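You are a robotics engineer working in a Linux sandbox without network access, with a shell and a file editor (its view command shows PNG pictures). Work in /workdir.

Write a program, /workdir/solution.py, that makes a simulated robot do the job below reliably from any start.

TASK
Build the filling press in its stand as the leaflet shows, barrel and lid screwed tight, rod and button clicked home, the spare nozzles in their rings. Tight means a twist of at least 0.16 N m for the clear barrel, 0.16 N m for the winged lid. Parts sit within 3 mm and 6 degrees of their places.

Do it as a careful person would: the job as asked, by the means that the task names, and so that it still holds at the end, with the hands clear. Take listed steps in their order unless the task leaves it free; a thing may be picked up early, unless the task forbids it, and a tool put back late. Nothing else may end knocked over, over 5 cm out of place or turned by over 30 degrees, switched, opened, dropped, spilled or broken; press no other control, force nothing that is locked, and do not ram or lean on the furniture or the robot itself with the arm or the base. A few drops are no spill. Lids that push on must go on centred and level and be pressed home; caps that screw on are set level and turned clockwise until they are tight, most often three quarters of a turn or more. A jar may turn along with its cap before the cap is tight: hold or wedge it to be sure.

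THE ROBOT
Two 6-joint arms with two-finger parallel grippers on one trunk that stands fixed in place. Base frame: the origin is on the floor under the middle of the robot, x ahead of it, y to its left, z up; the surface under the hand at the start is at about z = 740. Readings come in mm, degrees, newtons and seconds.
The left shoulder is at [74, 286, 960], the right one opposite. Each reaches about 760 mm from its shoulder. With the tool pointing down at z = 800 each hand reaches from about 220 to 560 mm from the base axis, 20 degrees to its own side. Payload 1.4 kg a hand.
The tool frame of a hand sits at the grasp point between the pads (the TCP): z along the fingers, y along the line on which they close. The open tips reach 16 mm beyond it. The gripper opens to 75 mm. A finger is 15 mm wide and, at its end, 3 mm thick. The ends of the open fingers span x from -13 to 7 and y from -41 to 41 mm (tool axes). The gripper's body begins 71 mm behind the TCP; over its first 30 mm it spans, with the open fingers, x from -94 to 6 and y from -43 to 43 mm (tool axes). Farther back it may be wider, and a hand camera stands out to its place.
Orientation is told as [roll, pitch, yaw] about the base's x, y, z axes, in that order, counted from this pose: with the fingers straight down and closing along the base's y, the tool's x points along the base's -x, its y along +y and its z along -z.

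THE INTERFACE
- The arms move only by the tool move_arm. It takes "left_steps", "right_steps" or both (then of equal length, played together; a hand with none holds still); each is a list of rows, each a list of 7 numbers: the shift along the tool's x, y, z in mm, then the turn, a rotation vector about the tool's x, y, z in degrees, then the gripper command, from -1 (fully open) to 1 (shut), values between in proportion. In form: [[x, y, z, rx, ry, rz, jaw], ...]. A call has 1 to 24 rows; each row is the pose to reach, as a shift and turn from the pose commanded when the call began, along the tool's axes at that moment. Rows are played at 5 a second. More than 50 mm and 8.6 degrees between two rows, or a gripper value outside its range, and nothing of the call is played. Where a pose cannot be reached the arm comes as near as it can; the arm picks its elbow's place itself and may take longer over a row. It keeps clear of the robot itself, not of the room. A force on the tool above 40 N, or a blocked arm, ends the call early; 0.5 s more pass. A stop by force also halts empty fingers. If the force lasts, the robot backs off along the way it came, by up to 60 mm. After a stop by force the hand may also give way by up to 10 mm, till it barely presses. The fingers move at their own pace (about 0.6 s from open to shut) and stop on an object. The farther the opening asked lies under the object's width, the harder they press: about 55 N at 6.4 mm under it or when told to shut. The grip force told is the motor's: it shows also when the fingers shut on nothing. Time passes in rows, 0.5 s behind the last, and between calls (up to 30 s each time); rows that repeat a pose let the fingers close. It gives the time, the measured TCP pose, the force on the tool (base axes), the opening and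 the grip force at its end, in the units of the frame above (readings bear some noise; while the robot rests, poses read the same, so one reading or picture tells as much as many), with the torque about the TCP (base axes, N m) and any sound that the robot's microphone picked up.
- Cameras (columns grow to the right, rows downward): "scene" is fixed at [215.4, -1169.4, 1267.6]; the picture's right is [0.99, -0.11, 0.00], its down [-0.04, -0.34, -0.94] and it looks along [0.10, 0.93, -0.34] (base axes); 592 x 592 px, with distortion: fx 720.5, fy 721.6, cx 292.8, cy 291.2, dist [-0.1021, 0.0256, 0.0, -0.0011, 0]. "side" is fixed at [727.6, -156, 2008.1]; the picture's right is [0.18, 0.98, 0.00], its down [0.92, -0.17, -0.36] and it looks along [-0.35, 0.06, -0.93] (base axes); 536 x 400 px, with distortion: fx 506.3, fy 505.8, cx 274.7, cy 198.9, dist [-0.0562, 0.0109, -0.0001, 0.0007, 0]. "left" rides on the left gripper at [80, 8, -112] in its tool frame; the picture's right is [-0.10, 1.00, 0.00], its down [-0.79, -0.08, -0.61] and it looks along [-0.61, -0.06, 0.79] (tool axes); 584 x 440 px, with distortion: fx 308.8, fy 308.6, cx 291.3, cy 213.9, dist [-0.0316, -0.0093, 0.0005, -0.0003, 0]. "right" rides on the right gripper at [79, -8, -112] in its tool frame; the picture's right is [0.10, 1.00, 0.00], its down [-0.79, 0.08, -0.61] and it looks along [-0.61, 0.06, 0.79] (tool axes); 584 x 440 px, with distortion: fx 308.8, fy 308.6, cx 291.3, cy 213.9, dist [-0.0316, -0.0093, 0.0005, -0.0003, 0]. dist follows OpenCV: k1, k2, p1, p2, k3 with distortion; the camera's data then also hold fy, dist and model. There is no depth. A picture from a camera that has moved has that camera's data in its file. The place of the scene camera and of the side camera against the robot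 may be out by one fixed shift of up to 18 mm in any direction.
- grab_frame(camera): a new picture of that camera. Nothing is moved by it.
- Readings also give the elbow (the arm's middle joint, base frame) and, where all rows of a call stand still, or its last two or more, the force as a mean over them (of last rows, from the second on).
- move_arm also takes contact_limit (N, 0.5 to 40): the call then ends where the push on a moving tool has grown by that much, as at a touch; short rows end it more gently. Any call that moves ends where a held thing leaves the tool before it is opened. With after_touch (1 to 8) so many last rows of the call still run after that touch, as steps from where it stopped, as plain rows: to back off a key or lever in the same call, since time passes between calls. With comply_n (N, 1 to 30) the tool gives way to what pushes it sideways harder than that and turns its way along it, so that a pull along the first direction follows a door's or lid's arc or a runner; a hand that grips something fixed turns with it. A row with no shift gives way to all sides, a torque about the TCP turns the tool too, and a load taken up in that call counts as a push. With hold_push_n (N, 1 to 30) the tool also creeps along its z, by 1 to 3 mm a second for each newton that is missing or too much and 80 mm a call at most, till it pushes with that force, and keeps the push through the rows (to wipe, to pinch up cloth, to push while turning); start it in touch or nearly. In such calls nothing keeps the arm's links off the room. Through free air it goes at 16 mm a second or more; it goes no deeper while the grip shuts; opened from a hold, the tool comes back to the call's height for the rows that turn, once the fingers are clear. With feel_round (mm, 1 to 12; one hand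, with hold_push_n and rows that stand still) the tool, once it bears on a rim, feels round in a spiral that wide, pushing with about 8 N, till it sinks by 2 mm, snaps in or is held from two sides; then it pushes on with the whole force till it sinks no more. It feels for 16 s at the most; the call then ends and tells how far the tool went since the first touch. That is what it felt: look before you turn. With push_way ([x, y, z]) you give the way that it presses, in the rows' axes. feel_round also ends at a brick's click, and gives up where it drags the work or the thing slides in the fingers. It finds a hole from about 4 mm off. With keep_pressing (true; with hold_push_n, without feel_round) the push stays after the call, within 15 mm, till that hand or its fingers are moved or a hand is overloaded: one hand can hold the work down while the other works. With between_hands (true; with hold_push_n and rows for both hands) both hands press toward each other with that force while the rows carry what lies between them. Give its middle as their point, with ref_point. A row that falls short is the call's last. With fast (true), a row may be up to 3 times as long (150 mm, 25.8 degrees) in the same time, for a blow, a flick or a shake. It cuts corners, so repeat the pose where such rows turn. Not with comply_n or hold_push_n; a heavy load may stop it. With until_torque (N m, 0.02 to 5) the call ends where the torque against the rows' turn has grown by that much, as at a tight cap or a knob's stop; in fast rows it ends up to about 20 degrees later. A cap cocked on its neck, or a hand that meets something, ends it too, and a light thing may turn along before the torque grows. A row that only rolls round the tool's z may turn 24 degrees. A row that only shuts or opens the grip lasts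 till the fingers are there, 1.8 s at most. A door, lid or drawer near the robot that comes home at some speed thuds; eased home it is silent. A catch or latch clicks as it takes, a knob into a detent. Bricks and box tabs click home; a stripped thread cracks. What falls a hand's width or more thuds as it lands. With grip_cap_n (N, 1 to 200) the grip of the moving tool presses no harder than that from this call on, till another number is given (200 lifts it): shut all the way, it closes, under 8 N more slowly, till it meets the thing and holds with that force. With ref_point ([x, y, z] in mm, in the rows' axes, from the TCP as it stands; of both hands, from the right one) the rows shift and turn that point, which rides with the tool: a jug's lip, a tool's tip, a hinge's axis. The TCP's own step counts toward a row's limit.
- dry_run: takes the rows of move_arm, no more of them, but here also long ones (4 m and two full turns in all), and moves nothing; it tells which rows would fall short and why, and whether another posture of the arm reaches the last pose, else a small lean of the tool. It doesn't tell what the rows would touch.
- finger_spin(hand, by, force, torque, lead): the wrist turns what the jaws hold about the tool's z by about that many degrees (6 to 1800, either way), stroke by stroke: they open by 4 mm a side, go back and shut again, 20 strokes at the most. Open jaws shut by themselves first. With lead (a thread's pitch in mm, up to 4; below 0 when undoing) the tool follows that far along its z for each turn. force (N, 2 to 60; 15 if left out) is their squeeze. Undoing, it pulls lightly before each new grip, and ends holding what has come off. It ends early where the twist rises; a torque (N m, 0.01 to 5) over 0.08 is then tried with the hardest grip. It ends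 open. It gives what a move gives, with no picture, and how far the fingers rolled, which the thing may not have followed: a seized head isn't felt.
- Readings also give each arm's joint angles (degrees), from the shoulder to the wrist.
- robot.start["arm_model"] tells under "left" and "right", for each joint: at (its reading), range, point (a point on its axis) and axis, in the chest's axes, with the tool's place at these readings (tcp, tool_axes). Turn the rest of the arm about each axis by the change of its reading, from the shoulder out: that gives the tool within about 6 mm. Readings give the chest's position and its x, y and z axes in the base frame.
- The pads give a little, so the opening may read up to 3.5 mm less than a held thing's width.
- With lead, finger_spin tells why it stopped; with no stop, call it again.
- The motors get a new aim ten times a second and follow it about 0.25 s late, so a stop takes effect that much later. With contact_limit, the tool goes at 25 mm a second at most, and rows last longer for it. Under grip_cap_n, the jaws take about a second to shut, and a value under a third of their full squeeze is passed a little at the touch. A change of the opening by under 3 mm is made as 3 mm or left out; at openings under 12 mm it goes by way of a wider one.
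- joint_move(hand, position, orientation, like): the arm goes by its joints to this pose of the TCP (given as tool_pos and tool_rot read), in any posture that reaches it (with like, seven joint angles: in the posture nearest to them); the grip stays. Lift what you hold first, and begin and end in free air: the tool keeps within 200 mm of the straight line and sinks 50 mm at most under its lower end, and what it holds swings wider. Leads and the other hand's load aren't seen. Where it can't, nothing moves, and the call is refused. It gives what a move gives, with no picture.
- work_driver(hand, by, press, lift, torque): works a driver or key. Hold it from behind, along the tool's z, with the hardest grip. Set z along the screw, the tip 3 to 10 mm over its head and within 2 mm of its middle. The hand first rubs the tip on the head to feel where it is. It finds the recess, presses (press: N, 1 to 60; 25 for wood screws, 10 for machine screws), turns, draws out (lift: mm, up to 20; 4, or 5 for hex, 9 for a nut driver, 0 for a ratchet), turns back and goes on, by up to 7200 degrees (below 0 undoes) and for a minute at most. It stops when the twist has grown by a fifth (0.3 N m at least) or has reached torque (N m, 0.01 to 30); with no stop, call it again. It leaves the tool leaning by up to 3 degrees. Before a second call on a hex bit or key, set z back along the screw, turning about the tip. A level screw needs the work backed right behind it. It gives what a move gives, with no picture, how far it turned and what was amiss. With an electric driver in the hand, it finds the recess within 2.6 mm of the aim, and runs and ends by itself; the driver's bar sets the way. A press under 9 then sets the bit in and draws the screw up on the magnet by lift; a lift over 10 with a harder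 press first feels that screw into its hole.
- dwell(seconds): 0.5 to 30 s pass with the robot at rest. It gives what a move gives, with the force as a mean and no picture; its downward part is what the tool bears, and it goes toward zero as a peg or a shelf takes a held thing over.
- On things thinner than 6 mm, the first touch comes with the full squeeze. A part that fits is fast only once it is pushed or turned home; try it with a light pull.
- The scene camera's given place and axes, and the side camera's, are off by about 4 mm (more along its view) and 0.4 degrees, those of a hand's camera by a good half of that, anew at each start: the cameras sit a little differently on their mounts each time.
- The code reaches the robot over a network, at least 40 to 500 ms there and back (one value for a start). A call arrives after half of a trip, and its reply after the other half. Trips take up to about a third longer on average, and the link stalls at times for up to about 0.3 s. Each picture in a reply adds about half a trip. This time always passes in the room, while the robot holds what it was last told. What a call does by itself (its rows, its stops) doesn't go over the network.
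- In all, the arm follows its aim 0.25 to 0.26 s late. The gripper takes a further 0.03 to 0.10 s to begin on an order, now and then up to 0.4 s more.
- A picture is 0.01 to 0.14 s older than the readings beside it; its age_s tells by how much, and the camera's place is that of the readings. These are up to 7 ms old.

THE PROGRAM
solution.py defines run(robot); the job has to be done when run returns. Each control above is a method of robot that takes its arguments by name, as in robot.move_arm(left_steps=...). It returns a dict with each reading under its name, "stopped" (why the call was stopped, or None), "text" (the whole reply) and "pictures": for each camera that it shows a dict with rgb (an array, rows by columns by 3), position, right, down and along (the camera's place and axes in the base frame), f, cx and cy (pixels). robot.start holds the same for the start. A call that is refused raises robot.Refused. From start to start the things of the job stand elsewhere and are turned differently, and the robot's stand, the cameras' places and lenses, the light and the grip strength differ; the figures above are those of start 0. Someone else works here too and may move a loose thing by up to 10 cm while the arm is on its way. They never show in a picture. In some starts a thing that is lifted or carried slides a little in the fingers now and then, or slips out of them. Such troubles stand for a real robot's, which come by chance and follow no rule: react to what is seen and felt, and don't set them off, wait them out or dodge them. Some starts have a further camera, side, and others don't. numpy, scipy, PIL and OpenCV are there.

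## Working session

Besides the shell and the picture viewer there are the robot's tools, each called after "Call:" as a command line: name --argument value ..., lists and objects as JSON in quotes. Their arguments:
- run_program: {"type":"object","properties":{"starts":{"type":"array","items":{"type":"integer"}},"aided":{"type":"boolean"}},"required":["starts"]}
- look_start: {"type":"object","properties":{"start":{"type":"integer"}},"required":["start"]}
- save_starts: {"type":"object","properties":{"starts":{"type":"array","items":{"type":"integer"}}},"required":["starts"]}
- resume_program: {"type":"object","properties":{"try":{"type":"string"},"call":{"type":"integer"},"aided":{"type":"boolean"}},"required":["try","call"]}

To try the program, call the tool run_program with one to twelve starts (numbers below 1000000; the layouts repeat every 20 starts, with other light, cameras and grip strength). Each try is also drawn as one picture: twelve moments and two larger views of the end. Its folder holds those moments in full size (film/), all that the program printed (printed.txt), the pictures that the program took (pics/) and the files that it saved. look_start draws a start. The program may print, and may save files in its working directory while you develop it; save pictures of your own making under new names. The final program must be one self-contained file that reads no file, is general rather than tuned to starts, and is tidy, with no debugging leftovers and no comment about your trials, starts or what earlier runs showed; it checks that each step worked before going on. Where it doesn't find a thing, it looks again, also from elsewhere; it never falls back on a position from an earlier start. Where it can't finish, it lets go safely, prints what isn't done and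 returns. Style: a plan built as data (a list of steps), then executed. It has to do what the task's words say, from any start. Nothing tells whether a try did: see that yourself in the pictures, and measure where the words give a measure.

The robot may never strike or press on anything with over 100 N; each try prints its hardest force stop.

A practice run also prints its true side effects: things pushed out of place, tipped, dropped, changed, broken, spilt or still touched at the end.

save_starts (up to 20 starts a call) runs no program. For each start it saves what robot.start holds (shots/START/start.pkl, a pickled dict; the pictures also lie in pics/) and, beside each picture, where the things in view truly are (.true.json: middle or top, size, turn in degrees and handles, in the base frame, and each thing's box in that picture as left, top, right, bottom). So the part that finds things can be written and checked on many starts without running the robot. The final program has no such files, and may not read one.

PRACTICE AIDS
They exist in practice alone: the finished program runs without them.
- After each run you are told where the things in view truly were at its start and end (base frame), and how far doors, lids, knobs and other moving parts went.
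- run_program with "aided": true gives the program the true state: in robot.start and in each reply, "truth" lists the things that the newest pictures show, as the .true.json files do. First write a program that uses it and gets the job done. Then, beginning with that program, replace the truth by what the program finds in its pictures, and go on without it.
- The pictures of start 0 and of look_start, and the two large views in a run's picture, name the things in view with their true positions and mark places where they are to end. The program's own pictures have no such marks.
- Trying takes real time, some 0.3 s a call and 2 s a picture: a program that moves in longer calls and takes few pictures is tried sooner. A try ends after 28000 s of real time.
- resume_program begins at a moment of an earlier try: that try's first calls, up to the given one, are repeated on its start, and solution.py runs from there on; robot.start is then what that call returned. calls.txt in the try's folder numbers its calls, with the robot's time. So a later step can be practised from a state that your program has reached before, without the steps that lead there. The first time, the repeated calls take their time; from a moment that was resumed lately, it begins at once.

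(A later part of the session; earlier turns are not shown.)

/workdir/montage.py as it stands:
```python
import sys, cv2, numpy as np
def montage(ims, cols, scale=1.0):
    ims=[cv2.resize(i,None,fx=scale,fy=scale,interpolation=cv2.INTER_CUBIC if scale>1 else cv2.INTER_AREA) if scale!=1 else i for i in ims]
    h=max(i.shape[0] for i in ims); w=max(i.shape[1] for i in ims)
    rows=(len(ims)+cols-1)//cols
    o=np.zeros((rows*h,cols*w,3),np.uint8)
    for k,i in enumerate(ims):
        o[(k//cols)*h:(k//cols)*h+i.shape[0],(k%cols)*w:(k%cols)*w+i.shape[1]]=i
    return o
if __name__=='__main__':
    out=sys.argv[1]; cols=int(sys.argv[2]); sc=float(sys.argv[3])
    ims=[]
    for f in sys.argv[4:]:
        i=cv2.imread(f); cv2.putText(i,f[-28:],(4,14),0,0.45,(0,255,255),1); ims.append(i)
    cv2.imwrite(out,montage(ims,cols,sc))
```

View /workdir/v/a.png

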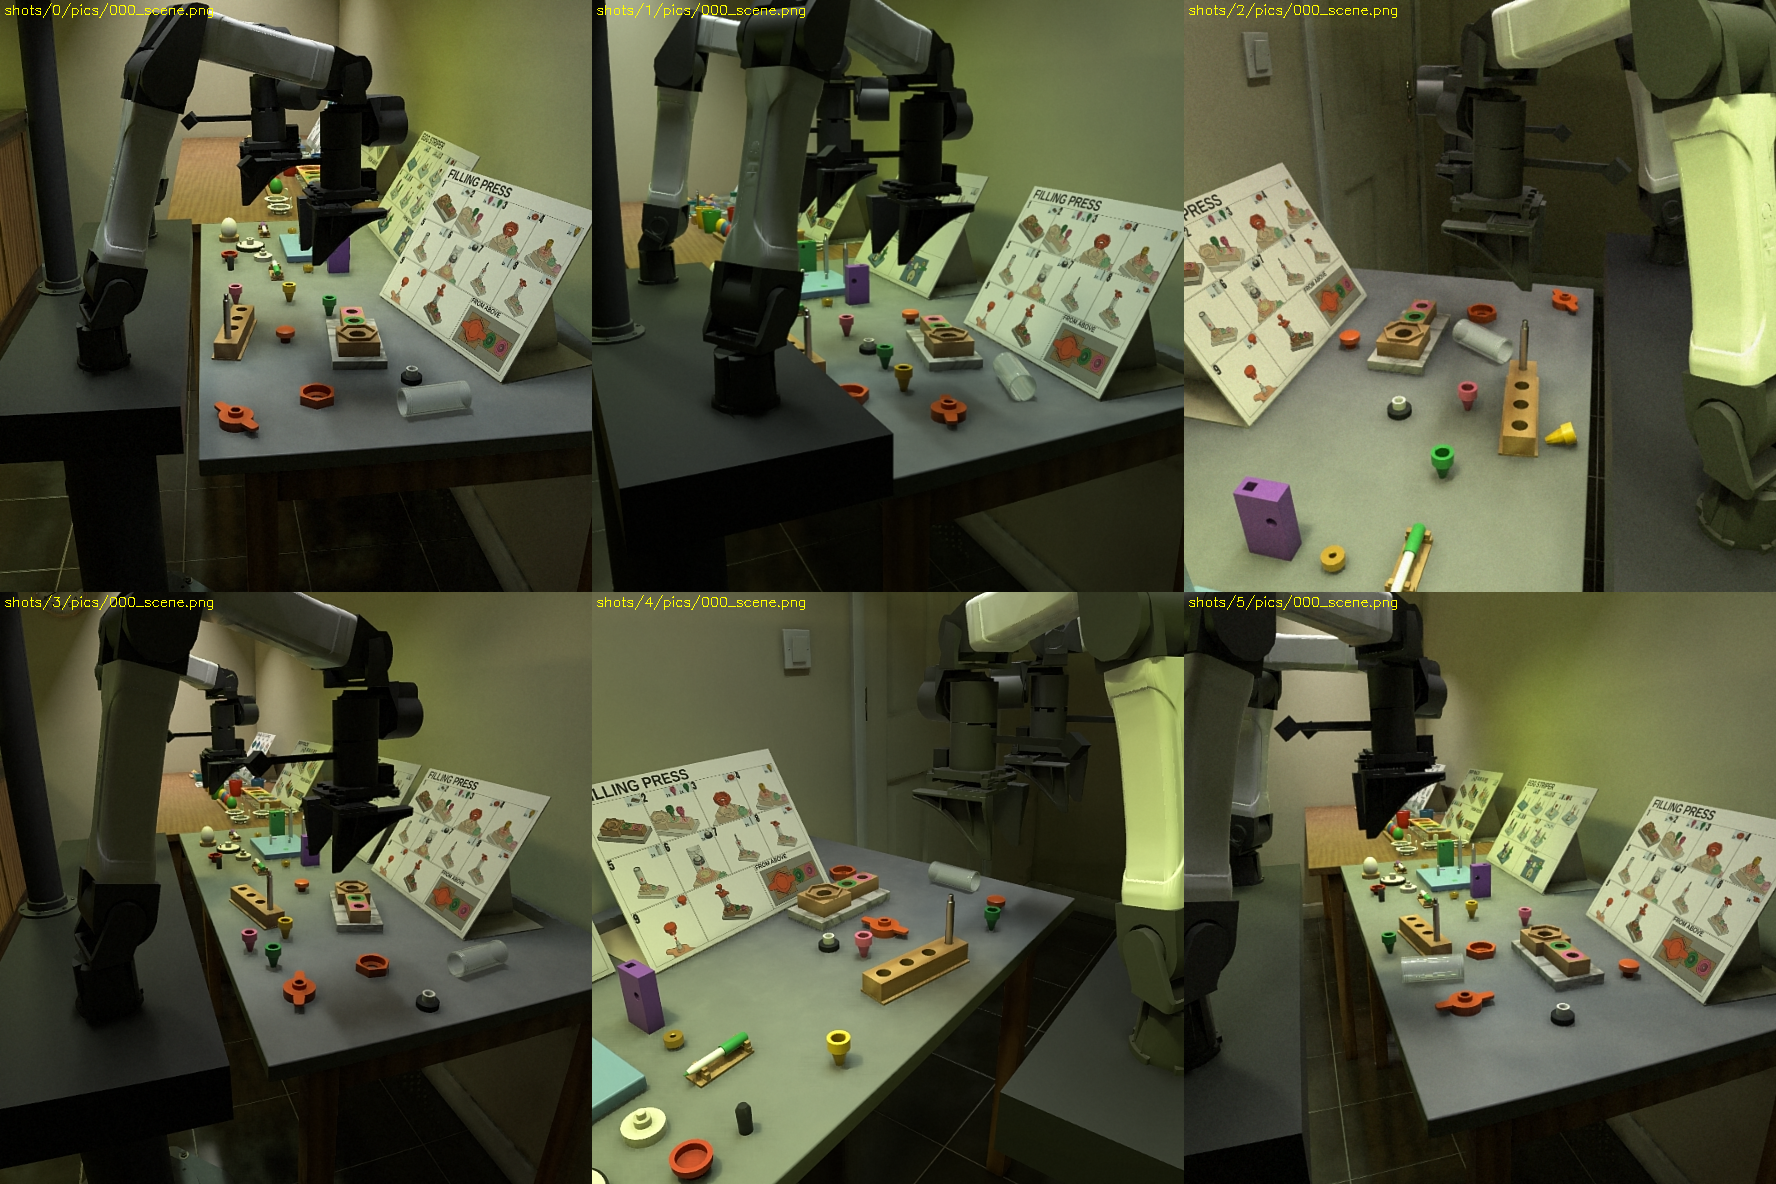

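```bash
cd /workdir; python3 montage.py v/a.png 3 1 shots/{6,7,8,9,10,11}/pics/000_scene.png;python3 montage.py v/b.png 4 0.8 shots/{12,13,14,15,16,17,18,19}/pics/000_scene.png
python3 - <<'E'
import json,glob,pickle
names=['press stand','nozzle ring','pink nozzle','yellow nozzle','green nozzle','piston','clear barrel','plunger rod','winged lid','thumb button','drying block','leaflet']
for s in range(20):
    d={}
    for f in glob.glob(f'/workdir/shots/{s}/pics/*.true.json'):
        for t in json.load(open(f))['things']: d[t['name']]=t
    st=pickle.load(open(f'/workdir/shots/{s}/start.pkl','rb'))
    print('==',s, list(st['pictures'])[3:], st['left_tool_pos'], st['right_tool_pos'], st['pictures']['scene']['position'], st['pictures']['scene']['rgb'].shape, st['pictures']['left']['rgb'].shape,st['pictures']['left']['f'])
    print('   ',' | '.join(f"{n.split()[-1] if 'nozzle' not in n or 'ring' in n else n.split()[0]} {int(t['centre'][0])},{int(t['centre'][1])},{int(t['centre'][2])} y{int(t['yaw'])}"+(f" T{t['tilt']}" if t['tilt'] else '') for n in names if n in d for t in [d[n]]))
    print('    other:',[ (n,d[n]['centre'][:2]) for n in d if n not in names][:3])
E
```

```text
== 0 ['side'] [269.3, 42.6, 1005.6] [346.4, -191.9, 968.8] [  215.4 -1169.4  1267.6] (592, 592, 3) (440, 584, 3) 308.8
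    stand 446,-48,765 y84 | ring 353,-226,747 y-128 | pink 250,192,759 y-4 | yellow 358,189,759 y24 | green 426,105,759 y-93 | piston 510,-185,751 y-85 | barrel 517,-280,760 y-174 T90 | rod 227,-50,798 y-103 | lid 230,-279,751 y124 | button 329,-7,752 y128 | block 242,14,756 y-103 | leaflet 689,11,873 y-76
    other: [('green felt pen', [347.0, 364.0]), ('pen rest', [347.0, 359.0]), ('thumb nut', [422.0, 370.0])]
== 1 ['side'] [296.8, 151.0, 993.3] [307.3, -128.8, 969.1] [ -96.9 -985.8 1140.2] (592, 592, 3) (440, 584, 3) 308.8
    stand 489,44,765 y75 | ring 265,-79,747 y-45 | pink 379,206,759 y13 | yellow 351,-82,759 y92 | green 368,17,759 y-1 | piston 378,103,751 y-94 | barrel 504,-146,760 y-110 T90 | rod 242,30,798 y-88 | lid 364,-193,751 y-114 | button 524,228,752 y157 | block 240,96,756 y-88
    other: [('green felt pen', [347.0, 414.0]), ('pen rest', [347.0, 409.0]), ('thumb nut', [422.0, 420.0])]
== 2 ['side'] [268.5, 48.3, 968.4] [344.6, -192.9, 967.7] [ 218.1  656.  1213.8] (592, 592, 3) (440, 584, 3) 308.8
    stand 477,-115,765 y-90 | ring 382,-239,747 y82 | pink 347,40,759 y14 | yellow 215,86,750 y124 T69 | green 347,175,759 y-47 | piston 437,70,751 y-75 | barrel 357,-118,760 y148 T90 | rod 279,-31,798 y-84 | lid 233,-320,751 y-61 | button 577,-86,752 y-132 | block 273,35,756 y-84
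    other: [('green felt pen', [347.0, 314.0]), ('pen rest', [347.0, 309.0]), ('crank handle', [247.0, 360.0])]
== 3 ['side'] [280.0, 435.3, 967.4] [337.5, -204.2, 968.9] [ 125.9 -766.8 1147.6] (592, 592, 3) (440, 584, 3) 308.8
    stand 516,73,765 y-107 | ring 451,-144,747 y-158 | pink 272,-19,759 y-70 | yellow 347,10,759 y-174 | green 298,-84,759 y-71 | piston 479,-266,751 y-138 | barrel 618,-199,760 y-172 T90 | rod 337,81,798 y-77 | lid 312,-178,751 y71 | button 455,234,752 y-120
    other: [('crank handle', [297.0, 460.0]), ('rubber chuck', [297.0, 525.0]), ('green felt pen', [397.0, 414.0])]
== 4 ['side'] [307.6, 134.8, 967.9] [311.6, -118.3, 967.9] [  39.1  783.4 1187.1] (592, 592, 3) (440, 584, 3) 308.8
    stand 667,38,765 y-95 | ring 768,-90,747 y1 | pink 521,156,759 y-27 | yellow 387,374,759 y121 | green 401,-45,759 y-145 | piston 583,167,751 y-17 | barrel 552,-180,760 y178 T90 | rod 406,92,798 y-103 | lid 545,68,751 y1 | button 429,-120,752 y-150 | block 421,156,756 y-103
    other: [('green felt pen', [497.0, 464.0]), ('pen rest', [497.0, 459.0]), ('crank handle', [397.0, 510.0])]
== 5 ['side'] [288.1, 169.1, 1021.8] [262.3, -73.5, 1018.7] [ 182.7 -737.7 1114.9] (592, 592, 3) (440, 584, 3) 308.8
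    stand 577,-15,765 y-90 | ring 472,74,747 y149 | pink 608,182,759 y43 | yellow 517,266,759 y42 | green 313,134,759 y20 | piston 502,-185,751 y2 | barrel 363,4,760 y-10 T90 | rod 393,89,798 y-82 | lid 385,-105,751 y-174 | button 673,-97,752 y-4 | block 383,154,756 y-82
    other: [('green felt pen', [447.0, 414.0]), ('crank handle', [347.0, 460.0]), ('pen rest', [447.0, 409.0])]
== 6 ['side'] [336.8, 205.4, 969.5] [312.6, -114.1, 969.0] [ -112.4 -1324.2  1222.1] (592, 592, 3) (440, 584, 3) 308.8
    stand 531,63,765 y-77 | ring 416,78,747 y-99 | pink 412,-10,759 y67 | yellow 444,228,759 y-115 | green 390,371,759 y-22 | piston 642,162,751 y14 | barrel 573,-102,760 y-17 T90 | rod 383,146,798 y-88 | lid 393,-119,751 y-8 | button 453,405,752 y167 | block 381,212,756 y-88
    other: [('green felt pen', [447.0, 514.0]), ('pen rest', [447.0, 509.0]), ('crank handle', [347.0, 560.0])]
== 7 ['side'] [297.9, 150.4, 969.5] [297.5, -151.0, 1028.9] [ -24.   676.3 1088.9] (592, 592, 3) (440, 584, 3) 308.8
    stand 540,-41,765 y82 | ring 530,126,747 y-179 | pink 500,228,759 y-43 | yellow 251,-53,759 y158 | green 421,137,759 y19 | piston 431,-222,751 y18 | barrel 306,-106,761 y-174 T90 | rod 315,-29,798 y-96 | lid 511,-209,751 y-91 | button 425,-17,752 y64 | block 321,37,756 y-96
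    other: [('green felt pen', [397.0, 364.0]), ('pen rest', [397.0, 359.0]), ('crank handle', [297.0, 410.0])]
== 8 ['side'] [304.2, 137.4, 1004.5] [343.8, -194.3, 968.8] [ 111.3  763.  1182. ] (592, 592, 3) (440, 584, 3) 308.8
    stand 367,-160,765 y-75 | ring 639,85,747 y171 | pink 368,298,759 y-5 | yellow 448,177,750 y14 T69 | green 421,236,759 y173 | piston 363,77,751 y99 | barrel 607,-92,760 y-165 T90 | rod 430,4,798 y-95 | lid 560,-185,751 y-41 | button 552,292,752 y-96 | block 436,70,756 y-95
    other: [('green felt pen', [447.0, 464.0]), ('pen rest', [447.0, 459.0]), ('crank handle', [347.0, 510.0])]
== 9 ['side'] [305.1, 136.0, 1000.1] [319.2, -102.4, 967.8] [ 111.3 1217.2 1329.8] (592, 592, 3) (440, 584, 3) 308.8
    stand 495,94,765 y-84 | ring 427,377,747 y-95 | pink 204,29,759 y-59 | yellow 439,251,759 y65 | green 218,189,759 y84 | piston 226,126,751 y-153 | barrel 532,-97,760 y5 T90 | rod 300,151,798 y-88 | lid 371,-129,751 y65 | button 373,21,752 y73 | block 297,217,756 y-88
    other: [('green felt pen', [347.0, 514.0])]
== 10 ['side'] [263.0, 457.1, 997.5] [306.5, -131.2, 999.0] [  71.6 -628.7 1182.6] (592, 592, 3) (440, 584, 3) 308.8
    stand 531,39,765 y-86 | ring 587,298,747 y51 | pink 351,48,759 y-86 | yellow 423,222,759 y-130 | green 427,72,759 y-26 | piston 642,-173,751 y-58 | barrel 512,-134,760 y81 T90 | rod 354,144,798 y-94 | lid 379,-122,751 y-132 | button 624,83,752 y87 | block 358,210,756 y-94
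    other: [('crank handle', [347.0, 510.0]), ('rubber chuck', [347.0, 575.0]), ('green felt pen', [447.0, 464.0])]
== 11 ['side'] [285.8, 170.7, 1009.3] [291.1, -414.4, 966.0] [  41.8 1044.5 1430. ] (592, 592, 3) (440, 584, 3) 308.8
    stand 608,73,765 y-93 | ring 537,-185,747 y-171 | pink 446,233,759 y155 | yellow 379,-144,759 y-1 | green 437,312,759 y161 | piston 649,-73,751 y84 | barrel 505,-65,760 y-170 T90 | rod 362,138,798 y-92 | lid 444,55,751 y154 | button 354,34,752 y90 | block 365,204,756 y-92
    other: [('green felt pen', [447.0, 464.0]), ('pen rest', [447.0, 459.0]), ('crank handle', [347.0, 510.0])]
== 12 ['side'] [315.5, 231.4, 997.7] [269.1, -49.2, 968.8] [ 135.4 -630.2 1157.6] (592, 592, 3) (440, 584, 3) 308.8
    stand 474,155,765 y99 | ring 404,-3,747 y-180 | pink 477,315,759 y123 | yellow 204,314,759 y15 | green 476,25,759 y12 | piston 290,2,751 y128 | barrel 422,-139,760 y109 T90 | rod 272,90,798 y-101 | lid 309,-156,751 y-137 | button 285,338,752 y-11 | block 285,155,756 y-101
    other: [('green felt pen', [347.0, 464.0]), ('pen rest', [347.0, 459.0]), ('thumb nut', [422.0, 470.0])]
== 13 ['side'] [321.7, 94.2, 968.8] [339.7, -250.7, 991.2] [  34.7 -779.8 1166.9] (592, 592, 3) (440, 584, 3) 308.8
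    stand 565,24,765 y105 | ring 367,-98,747 y172 | pink 283,-96,759 y15 | yellow 276,132,759 y-13 | green 332,6,759 y-166 | piston 275,-198,751 y64 | barrel 544,-146,760 y-93 T90 | rod 335,64,798 y-98 | lid 574,-262,751 y24 | button 444,-72,752 y-141 | block 344,129,756 y-98
    other: [('green felt pen', [397.0, 364.0]), ('pen rest', [397.0, 359.0]), ('crank handle', [297.0, 410.0])]
== 14 ['side'] [268.1, 459.0, 968.1] [348.0, -188.9, 968.7] [  636.  -1008.5  1440.1] (592, 592, 3) (440, 584, 3) 308.8
    stand 529,-6,765 y89 | ring 531,152,747 y-128 | pink 312,2,759 y171 | yellow 483,302,759 y21 | green 482,244,759 y88 | piston 423,25,751 y27 | barrel 254,-114,760 y-162 T90 | rod 317,120,798 y-92 | lid 566,-193,751 y27 | button 440,-103,752 y-85
    other: [('crank handle', [297.0, 510.0]), ('green felt pen', [397.0, 464.0]), ('rubber chuck', [297.0, 575.0])]
== 15 ['side'] [292.3, 415.5, 968.0] [300.7, -254.9, 969.5] [ 249.1 -767.  1104.7] (592, 592, 3) (440, 584, 3) 308.8
    stand 575,-33,765 y-94 | ring 496,125,747 y52 | pink 485,-50,759 y117 | yellow 486,232,759 y22 | green 432,-94,759 y22 | piston 357,-110,751 y56 | barrel 609,-234,760 y-49 T90 | rod 322,-29,798 y-83 | lid 389,-245,751 y-76 | button 439,7,752 y168
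    other: [('crank handle', [297.0, 410.0]), ('rubber chuck', [297.0, 475.0]), ('small wheel', [377.0, 475.0])]
== 16 ['side'] [260.1, 82.6, 1015.7] [343.3, -194.1, 968.8] [  73.1 -709.7 1228.3] (592, 592, 3) (440, 584, 3) 308.8
    stand 473,-180,765 y-80 | ring 512,10,747 y123 | pink 288,-17,759 y-89 | yellow 411,208,759 y-24 | green 363,320,759 y-22 | piston 254,-98,751 y-153 | barrel 337,-127,760 y-121 T90 | rod 293,59,798 y-96 | lid 201,-200,751 y138 | button 437,92,752 y104 | block 300,125,756 y-96 | leaflet 698,-56,873 y-83
    other: [('green felt pen', [347.0, 414.0]), ('pen rest', [347.0, 409.0]), ('crank handle', [247.0, 460.0])]
== 17 ['side'] [270.7, 40.2, 970.3] [298.1, -149.5, 992.8] [ 285.8 -857.9 1138.3] (592, 592, 3) (440, 584, 3) 308.8
    stand 515,-19,765 y-90 | ring 332,-71,747 y-94 | pink 227,-52,759 y-85 | yellow 332,58,759 y-108 | green 334,148,759 y-130 | piston 366,-301,751 y-79 | barrel 495,-267,760 y59 T90 | rod 272,-1,798 y-90 | lid 283,-169,751 y-97 | button 357,3,752 y-179 | block 272,65,756 y-90 | leaflet 693,-42,873 y-86
    other: [('green felt pen', [347.0, 364.0]), ('pen rest', [347.0, 359.0]), ('thumb nut', [422.0, 370.0])]
== 18 ['side'] [266.3, 456.9, 968.8] [309.7, -125.1, 969.3] [  -5.1 -597.6 1116.8] (592, 592, 3) (440, 584, 3) 308.8
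    stand 550,-68,765 y-93 | ring 558,182,747 y162 | pink 270,-7,759 y97 | yellow 507,100,759 y-175 | green 389,220,759 y-54 | piston 428,-77,751 y142 | barrel 436,-178,760 y130 T90 | rod 321,99,798 y-90 | lid 389,22,751 y-3 | button 444,330,752 y174
    other: [('crank handle', [297.0, 510.0]), ('green felt pen', [397.0, 464.0]), ('rubber chuck', [297.0, 575.0])]
== 19 ['side'] [321.6, 92.5, 969.5] [306.3, -132.8, 969.1] [ 234.4 -737.2 1179. ] (592, 592, 3) (440, 584, 3) 308.8
    stand 457,-29,765 y-95 | ring 314,-94,747 y59 | pink 402,99,759 y136 | yellow 430,172,759 y-152 | green 381,244,759 y-154 | piston 366,32,751 y170 | barrel 415,-218,760 y143 T90 | rod 272,49,798 y-90 | lid 273,-243,751 y-19 | button 326,255,752 y93 | block 272,115,756 y-90 | leaflet 690,-45,873 y-74
    other: [('green felt pen', [347.0, 414.0]), ('pen rest', [347.0, 409.0]), ('thumb nut', [422.0, 420.0])]
```

View /workdir/v/a.png

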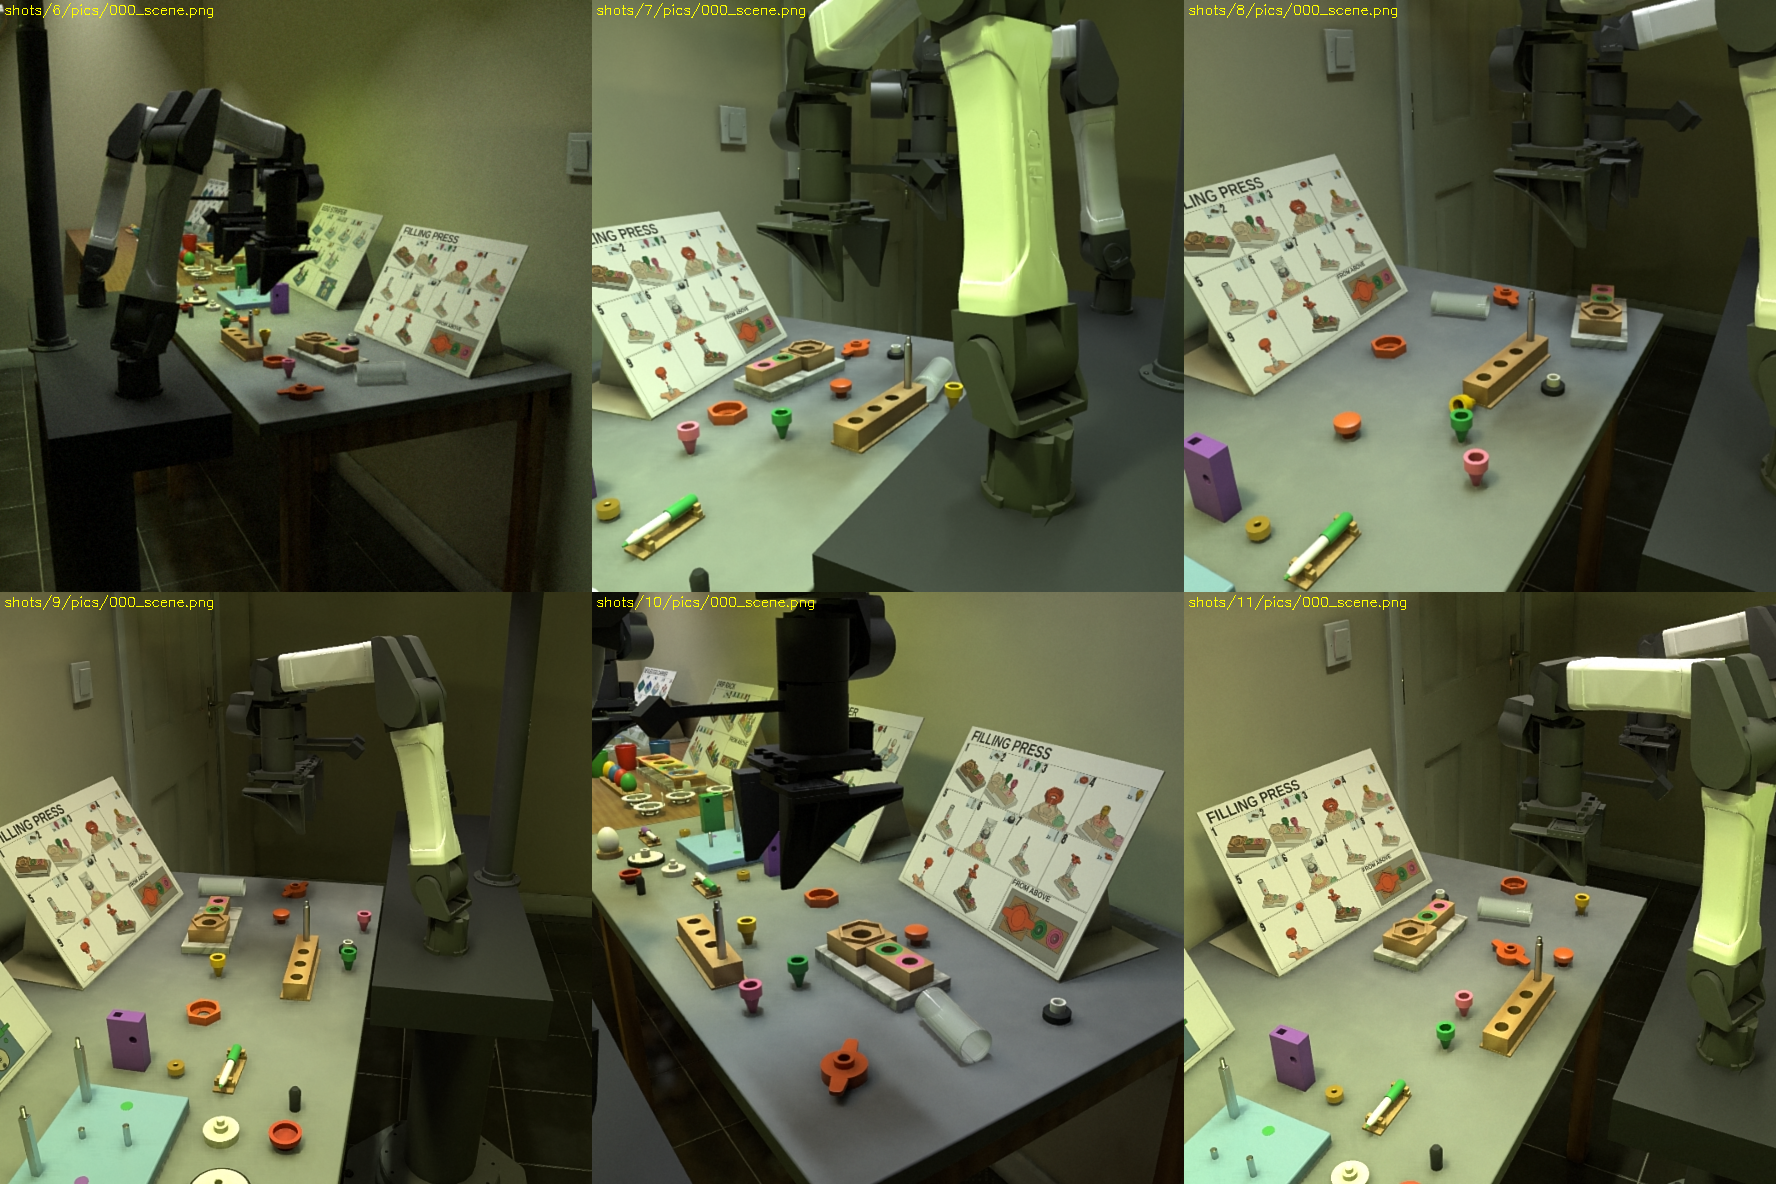

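View /workdir/v/b.png

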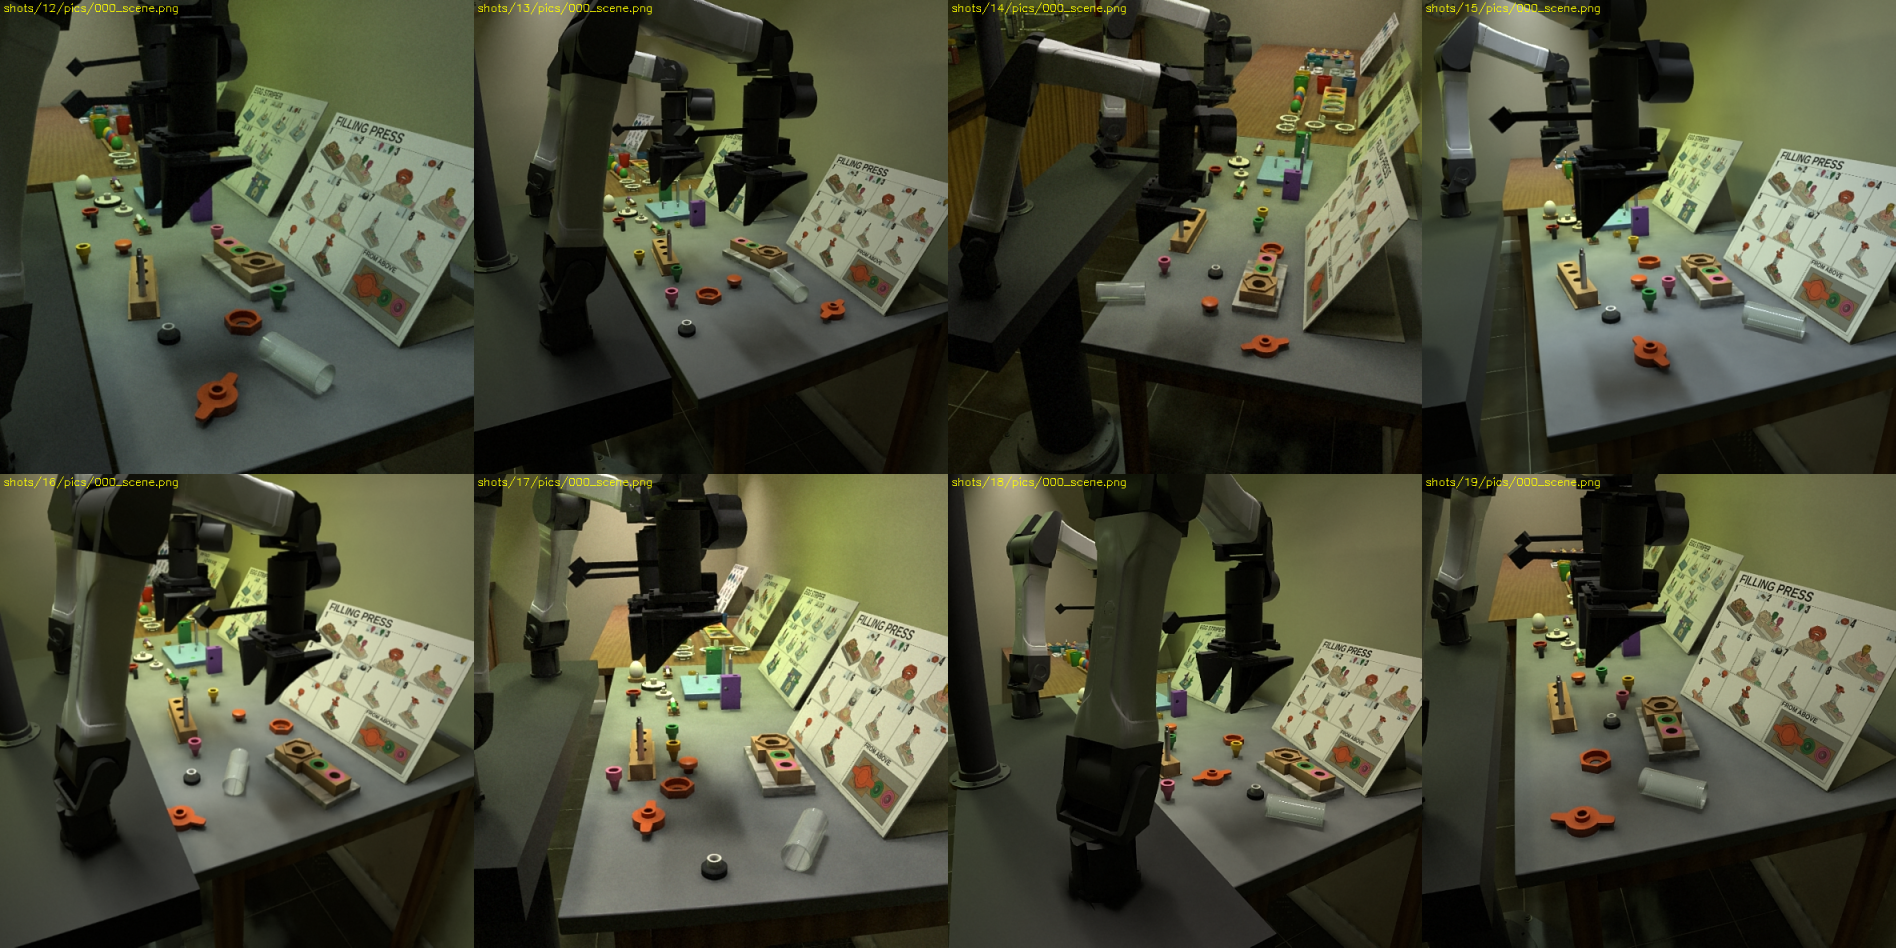

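Call:
look_start --start 4

```text
time_s: 0.0
left_tool_pos: [307.6, 134.8, 967.9]
left_tool_rot: [-0.2, -0.5, 0.0]
left_ft_force: [0.4, -0.4, -0.4]
left_torque: [0.01, -0.04, 0.02]
left_grip_width: 75.0
left_grip_force: 0.1
left_joint angles: [29.5, 13.3, 0.0, 92.3, 73.8, 90.1, 29.5]
left_elbow: [130.0, 259.9, 1217.1]
right_tool_pos: [311.6, -118.3, 967.9]
right_tool_rot: [0.4, 0.1, 0.1]
right_ft_force: [-0.1, 0.2, 0.2]
right_torque: [-0.02, 0.0, 0.01]
right_grip_width: 75.0
right_grip_force: 0.0
right_joint angles: [31.4, 16.3, 0.0, 88.6, 74.9, 89.7, 31.3]
right_elbow: [140.1, -250.8, 1213.0]
chest position: [0.0, -0.1, 960.1]
chest axes: [[1.0, -0.0002, 0.0], [0.0002, 1.0, 0.0], [0.0, 0.0, 1.0]]
pictures: runs/002_start4/pics/000_scene.png, runs/002_start4/pics/000_right.png, runs/002_start4/pics/000_left.png, runs/002_start4/pics/000_side.png
```

```bash
cd /workdir; cat > lib0.py <<'E'
import numpy as np, cv2, pickle
from scipy.spatial.transform import Rotation as Rot
R0=np.diag([-1.,1.,-1.])
def rpy2R(r): return Rot.from_euler('xyz',r,degrees=True).as_matrix()@R0
def R2rpy(R): return Rot.from_matrix(R@R0.T).as_euler('xyz',degrees=True)
class Arm:
    def __init__(s,robot,side):
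        s.r=robot; s.side=side; st=robot.start
        s.p=np.array(st[side+'_tool_pos'],float); s.R=rpy2R(st[side+'_tool_rot']); s.jaw=-1; s.last=st
    def go(s,p,R=None,jaw=None,step=30,rstep=7,hold=0,**kw):
        p=np.array(p,float); R=s.R if R is None else R
        jaw=s.jaw if jaw is None else jaw
        while True:
            d=s.R.T@(p-s.p); rv=Rot.from_matrix(s.R.T@R).as_rotvec(degrees=True)
            n=int(max(1,np.ceil(np.linalg.norm(d)/step),np.ceil(np.linalg.norm(rv)/rstep)))
            m=min(n,24-hold)
            rows=[[*map(float,d*k/n),*map(float,rv*k/n),float(jaw)] for k in range(1,m+1)]
            if m==n: rows+= [rows[-1]]*hold
            o=s.r.move_arm(**{s.side+'_steps':rows},**kw)
            s.p=s.p+s.R@d*m/n; s.R=s.R@Rot.from_rotvec(rv*m/n,degrees=True).as_matrix(); s.jaw=jaw; s.last=o
            if m==n or o['stopped']: return o
E
cat lib0.py > solution.py; cat >> solution.py <<'E'
def run(robot):
    L=Arm(robot,'left'); Rr=Arm(robot,'right')
    o=L.go([300,330,1000]); print(o['text']); print(o.keys(), list(o['pictures']))
    # leaflet at 689,11,873
    for k,(p,rot) in enumerate([([480,-60,1020],[0,-30,10]),([520,-100,1030],[0,-15,14]),([510,40,1030],[0,-15,14]),([480,-110,940],[0,-15,14]),([470,40,940],[0,-15,14]),([470,-30,940],[0,-15,14])]):
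        o=Rr.go(p,rpy2R(rot)); print(o['text'])
        g=robot.grab_frame(camera='right'); print(g['text'])
E
```

```text
(no output)
```

Call:
run_program --starts '[0]' --aided true

```text
start 0: the program ran to its end; ended at 12 s after 13 calls; force stops 0; side effects: none; picture: runs/003_start0/film.png
truly, at the start (base frame, mm): press stand middle [446.0, -48.0, 765.0], turned 84.0 degrees; nozzle ring middle [353.0, -226.0, 747.0], turned -128.0 degrees; pink nozzle middle [250.0, 192.0, 759.0], turned -4.0 degrees; yellow nozzle middle [358.0, 189.0, 759.0], turned 24.0 degrees; green nozzle middle [426.0, 105.0, 759.0], turned -93.0 degrees; piston middle [510.0, -185.0, 751.0], turned -85.0 degrees; clear barrel middle [517.0, -280.0, 760.0], turned -174.0 degrees; plunger rod middle [227.0, -50.0, 798.0], turned -103.0 degrees; winged lid middle [230.0, -279.0, 751.0], turned 124.0 degrees; thumb button middle [329.0, -7.0, 752.0], turned 128.0 degrees; drying block middle [242.0, 14.0, 756.0], turned -103.0 degrees; green felt pen middle [347.0, 364.0, 758.0], turned -90.0 degrees; leaflet middle [689.0, 11.0, 873.0], turned -76.0 degrees; pen rest middle [347.0, 359.0, 749.0], turned -90.0 degrees; thumb nut middle [422.0, 370.0, 747.0], turned -90.0 degrees; crank handle middle [247.0, 410.0, 756.0], turned -90.0 degrees
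truly, at the end (base frame, mm): press stand middle [446.0, -48.0, 765.0], turned 84.0 degrees; nozzle ring middle [353.0, -226.0, 747.0], turned -128.0 degrees; pink nozzle middle [250.0, 192.0, 759.0], turned -4.0 degrees; yellow nozzle middle [358.0, 189.0, 759.0], turned 24.0 degrees; green nozzle middle [426.0, 105.0, 759.0], turned -93.0 degrees; piston middle [510.0, -185.0, 751.0], turned -85.0 degrees; clear barrel middle [517.0, -280.0, 760.0], turned -174.0 degrees; plunger rod middle [227.0, -50.0, 798.0], turned -103.0 degrees; winged lid middle [230.0, -279.0, 751.0], turned 124.0 degrees; thumb button middle [329.0, -7.0, 752.0], turned 128.0 degrees; green felt pen middle [347.0, 364.0, 758.0], turned -90.0 degrees; crank handle middle [247.0, 410.0, 756.0], turned -90.0 degrees; pen rest middle [347.0, 359.0, 749.0], turned -90.0 degrees; leaflet middle [689.0, 11.0, 873.0], turned -76.0 degrees; thumb nut middle [422.0, 370.0, 747.0], turned -90.0 degrees; rubber chuck middle [247.0, 475.0, 750.0], turned -90.0 degrees
hed as far as the arm can: row 1 (row 1: joint 4 at its end (1 is at the shoulder); short by 23.0 mm and 0.0 degrees)
right joints allow a turn about the tool's z of: [100.0, -130.0]
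chest position: [0.1, 0.1, 960.1]
chest axes: [[1.0, 0.0, 0.0], [0.0, 1.0, 0.0], [0.0, 0.0, 1.0]]
taken
time_s: 8.8
left_tool_pos: [298.5, 332.4, 998.7]
left_tool_rot: [0.5, 0.4, 0.1]
left_ft_force: [-1.0, 0.0, -0.7]
left_torque: [0.05, 0.01, 0.04]
left_grip_width: 75.0
left_grip_force: 0.1
left_joint angles: [-6.3, 3.0, 0.0, 97.3, 79.9, 90.6, -6.2]
left_elbow: [94.0, 304.0, 1224.0]
right_tool_pos: [475.5, -220.6, 922.5]
right_tool_rot: [-0.2, -23.1, 11.6]
right_ft_force: [3.0, 0.8, 2.1]
right_torque: [-0.04, 0.09, -0.04]
right_grip_width: 75.0
right_grip_force: 0.1
right_joint angles: [10.9, 22.4, 0.0, 91.2, 43.2, 90.0, -0.6]
right_elbow: [177.9, -276.9, 1203.8]
right joints allow a turn about the tool's z of: [120.0, -120.0]
chest position: [0.1, 0.1, 960.1]
chest axes: [[1.0, 0.0, 0.0], [0.0, 1.0, 0.0], [0.0, 0.0, 1.0]]
taken
time_s: 10.8
left_tool_pos: [298.5, 332.4, 998.7]
left_tool_rot: [0.5, 0.4, 0.1]
left_ft_force: [-2.8, 0.0, -0.3]
left_torque: [0.08, 0.02, 0.03]
left_grip_width: 75.0
left_grip_force: 0.0
left_joint angles: [-6.3, 3.0, 0.0, 97.3, 79.9, 90.5, -6.2]
left_elbow: [94.0, 304.0, 1224.0]
right_tool_pos: [470.0, -70.9, 931.7]
right_tool_rot: [0.2, -23.8, 11.7]
right_ft_force: [-5.8, -3.1, -1.9]
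right_torque: [0.04, -0.03, 0.08]
right_grip_width: 75.0
right_grip_force: 0.0
right_joint angles: [30.2, 32.9, 0.0, 73.5, 50.8, 97.2, 17.0]
right_elbow: [201.0, -217.9, 1181.9]
right joints allow a turn about the tool's z of: [100.0, -140.0]
chest position: [0.1, 0.1, 960.1]
chest axes: [[1.0, 0.0, 0.0], [0.0, 1.0, 0.0], [0.0, 0.0, 1.0]]
taken
time_s: 12.2
left_tool_pos: [298.6, 332.4, 998.8]
left_tool_rot: [0.5, 0.3, 0.1]
left_ft_force: [-1.6, -0.2, -1.0]
left_torque: [0.07, 0.02, 0.03]
left_grip_width: 75.0
left_grip_force: 0.1
left_joint angles: [-6.3, 3.0, 0.0, 97.3, 79.9, 90.5, -6.2]
left_elbow: [94.0, 304.0, 1224.0]
right_tool_pos: [467.0, -139.3, 926.7]
right_tool_rot: [-0.3, -23.2, 11.8]
right_ft_force: [8.5, 3.6, 1.5]
right_torque: [-0.02, 0.09, -0.06]
right_grip_width: 75.0
right_grip_force: 0.1
right_joint angles: [22.2, 25.7, 0.0, 85.6, 45.9, 94.4, 9.6]
right_elbow: [184.1, -249.0, 1198.0]
right joints allow a turn about the tool's z of: [110.0, -130.0]
chest position: [0.1, 0.1, 960.1]
chest axes: [[1.0, 0.0, 0.0], [0.0, 1.0, 0.0], [0.0, 0.0, 1.0]]
taken
```

```bash
cd /workdir; ls runs/003_start0 runs/003_start0/*/; cat runs/003_start0/calls.txt; head -70 runs/003_start0/printed.txt; python3 montage.py v/a.png 3 1 runs/003_start0/pics/*right.png
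```

```text
runs/003_start0:
calls.txt
film
film.png
pics
printed.txt
solution.py

runs/003_start0/film/:
00_0s.png
01_0s.png
02_6s.png
03_6s.png
04_6s.png
05_6s.png
06_11s.png
07_11s.png
08_11s.png
09_11s.png
10_12s.png
11_12s.png

runs/003_start0/pics/:
000_left.json
000_left.png
000_right.json
000_right.png
000_scene.json
000_scene.png
000_side.json
000_side.png
003_right.json
003_right.png
006_right.json
006_right.png
008_right.json
008_right.png
010_right.json
010_right.png
013_right.json
013_right.png
015_right.json
015_right.png
1 2.6 s move_arm
2 4.6 s move_arm
3 4.7 s grab_frame
4 5.8 s move_arm
5 5.9 s grab_frame
6 6.8 s move_arm
7 6.9 s grab_frame
8 8.8 s move_arm
9 8.9 s grab_frame
10 10.8 s move_arm
11 10.9 s grab_frame
12 12.2 s move_arm
13 12.3 s grab_frame
time_s: 2.6
left_tool_pos: [298.4, 332.8, 998.6]
left_tool_rot: [0.6, 0.4, 0.0]
left_ft_force: [-2.0, -0.7, -2.1]
left_torque: [0.07, 0.03, 0.08]
left_grip_width: 75.0
left_grip_force: 0.1
left_joint angles: [-6.3, 3.0, 0.0, 97.4, 79.9, 90.7, -6.3]
left_elbow: [94.0, 304.0, 1224.0]
right_tool_pos: [346.5, -192.1, 968.8]
right_tool_rot: [-0.3, -0.1, -0.2]
right_ft_force: [-0.6, -0.1, 0.2]
right_torque: [0.0, 0.02, 0.01]
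right_grip_width: 75.0
right_grip_force: 0.1
right_joint angles: [18.2, 16.6, 0.0, 88.0, 75.4, 90.3, 18.4]
right_elbow: [151.0, -269.9, 1213.1]
left joints allow a turn about the tool's z of: [110.0, -130.0]
chest position: [0.1, 0.1, 960.1]
chest axes: [[1.0, 0.0, 0.0], [0.0, 1.0, 0.0], [0.0, 0.0, 1.0]]
dict_keys(['stopped', 'text', 'time_s', 'left_tool_pos', 'left_tool_rot', 'left_ft_force', 'left_torque', 'left_grip_width', 'left_grip_force', 'left_joint angles', 'left_elbow', 'right_tool_pos', 'right_tool_rot', 'right_ft_force', 'right_torque', 'right_grip_width', 'right_grip_force', 'right_joint angles', 'right_elbow', "left joints allow a turn about the tool's z of", 'chest position', 'chest axes', 'truth', 'pictures']) []
time_s: 4.6
left_tool_pos: [298.4, 332.6, 998.7]
left_tool_rot: [0.5, 0.4, 0.1]
left_ft_force: [-2.1, -0.7, -0.7]
left_torque: [0.05, 0.01, 0.06]
left_grip_width: 75.0
left_grip_force: 0.1
left_joint angles: [-6.3, 3.0, 0.0, 97.4, 80.0, 90.6, -6.2]
left_elbow: [94.0, 304.0, 1224.0]
right_tool_pos: [479.6, -61.2, 1021.3]
right_tool_rot: [0.3, -29.9, 9.6]
right_ft_force: [-9.2, -6.5, -6.7]
right_torque: [0.12, 0.02, -0.02]
right_grip_width: 75.0
right_grip_force: 0.1
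right_joint angles: [31.5, 32.9, 0.0, 54.5, 64.3, 100.4, 19.2]
right_elbow: [198.9, -215.1, 1182.3]
right joints allow a turn about the tool's z of: [100.0, -140.0]
chest position: [0.1, 0.1, 960.1]
chest axes: [[1.0, 0.0, 0.0], [0.0, 1.0, 0.0], [0.0, 0.0, 1.0]]
taken
time_s: 5.8
left_tool_pos: [298.4, 332.4, 998.7]
left_tool_rot: [0.5, 0.4, 0.1]
left_ft_force: [-3.1, -1.1, 0.3]
left_torque: [0.07, 0.01, 0.04]
left_grip_width: 75.0
left_grip_force: 0.0
left_joint angles: [-6.3, 3.0, 0.0, 97.4, 80.0, 90.6, -6.2]
left_elbow: [94.0, 304.0, 1224.0]
right_tool_pos: [499.5, -76.9, 1024.1]
right_tool_rot: [-0.1, -24.0, 11.5]
right_ft_force: [2.3, 0.7, 0.1]
right_torque: [-0.02, -0.05, -0.04]
right_grip_width: 75.0
right_grip_force: 0.0
right_joint angles: [27.8, 50.7, 0.0, 20.7, 85.4, 96.6, 14.9]
right_elbow: [258.2, -194.8, 1126.9]
right hand out of reach, approached as far as the arm can: row 2 (row 2: joint 4 at its end (1 is at the shoulder); short by 12.0 mm and 3.0 degrees)
right joints allow a turn about the tool's z of: [100.0, -130.0]
chest position: [0.1, 0.1, 960.1]
chest axes: [[1.0, 0.0, 0.0], [0.0, 1.0, 0.0], [0.0, 0.0, 1.0]]
taken
time_s: 6.8
left_tool_pos: [298.4, 332.5, 998.7]
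left_tool_rot: [0.5, 0.4, 0.1]
left_ft_force: [-1.6, -1.2, -1.3]
left_torque: [0.07, 0.01, 0.03]
left_grip_width: 75.0
```

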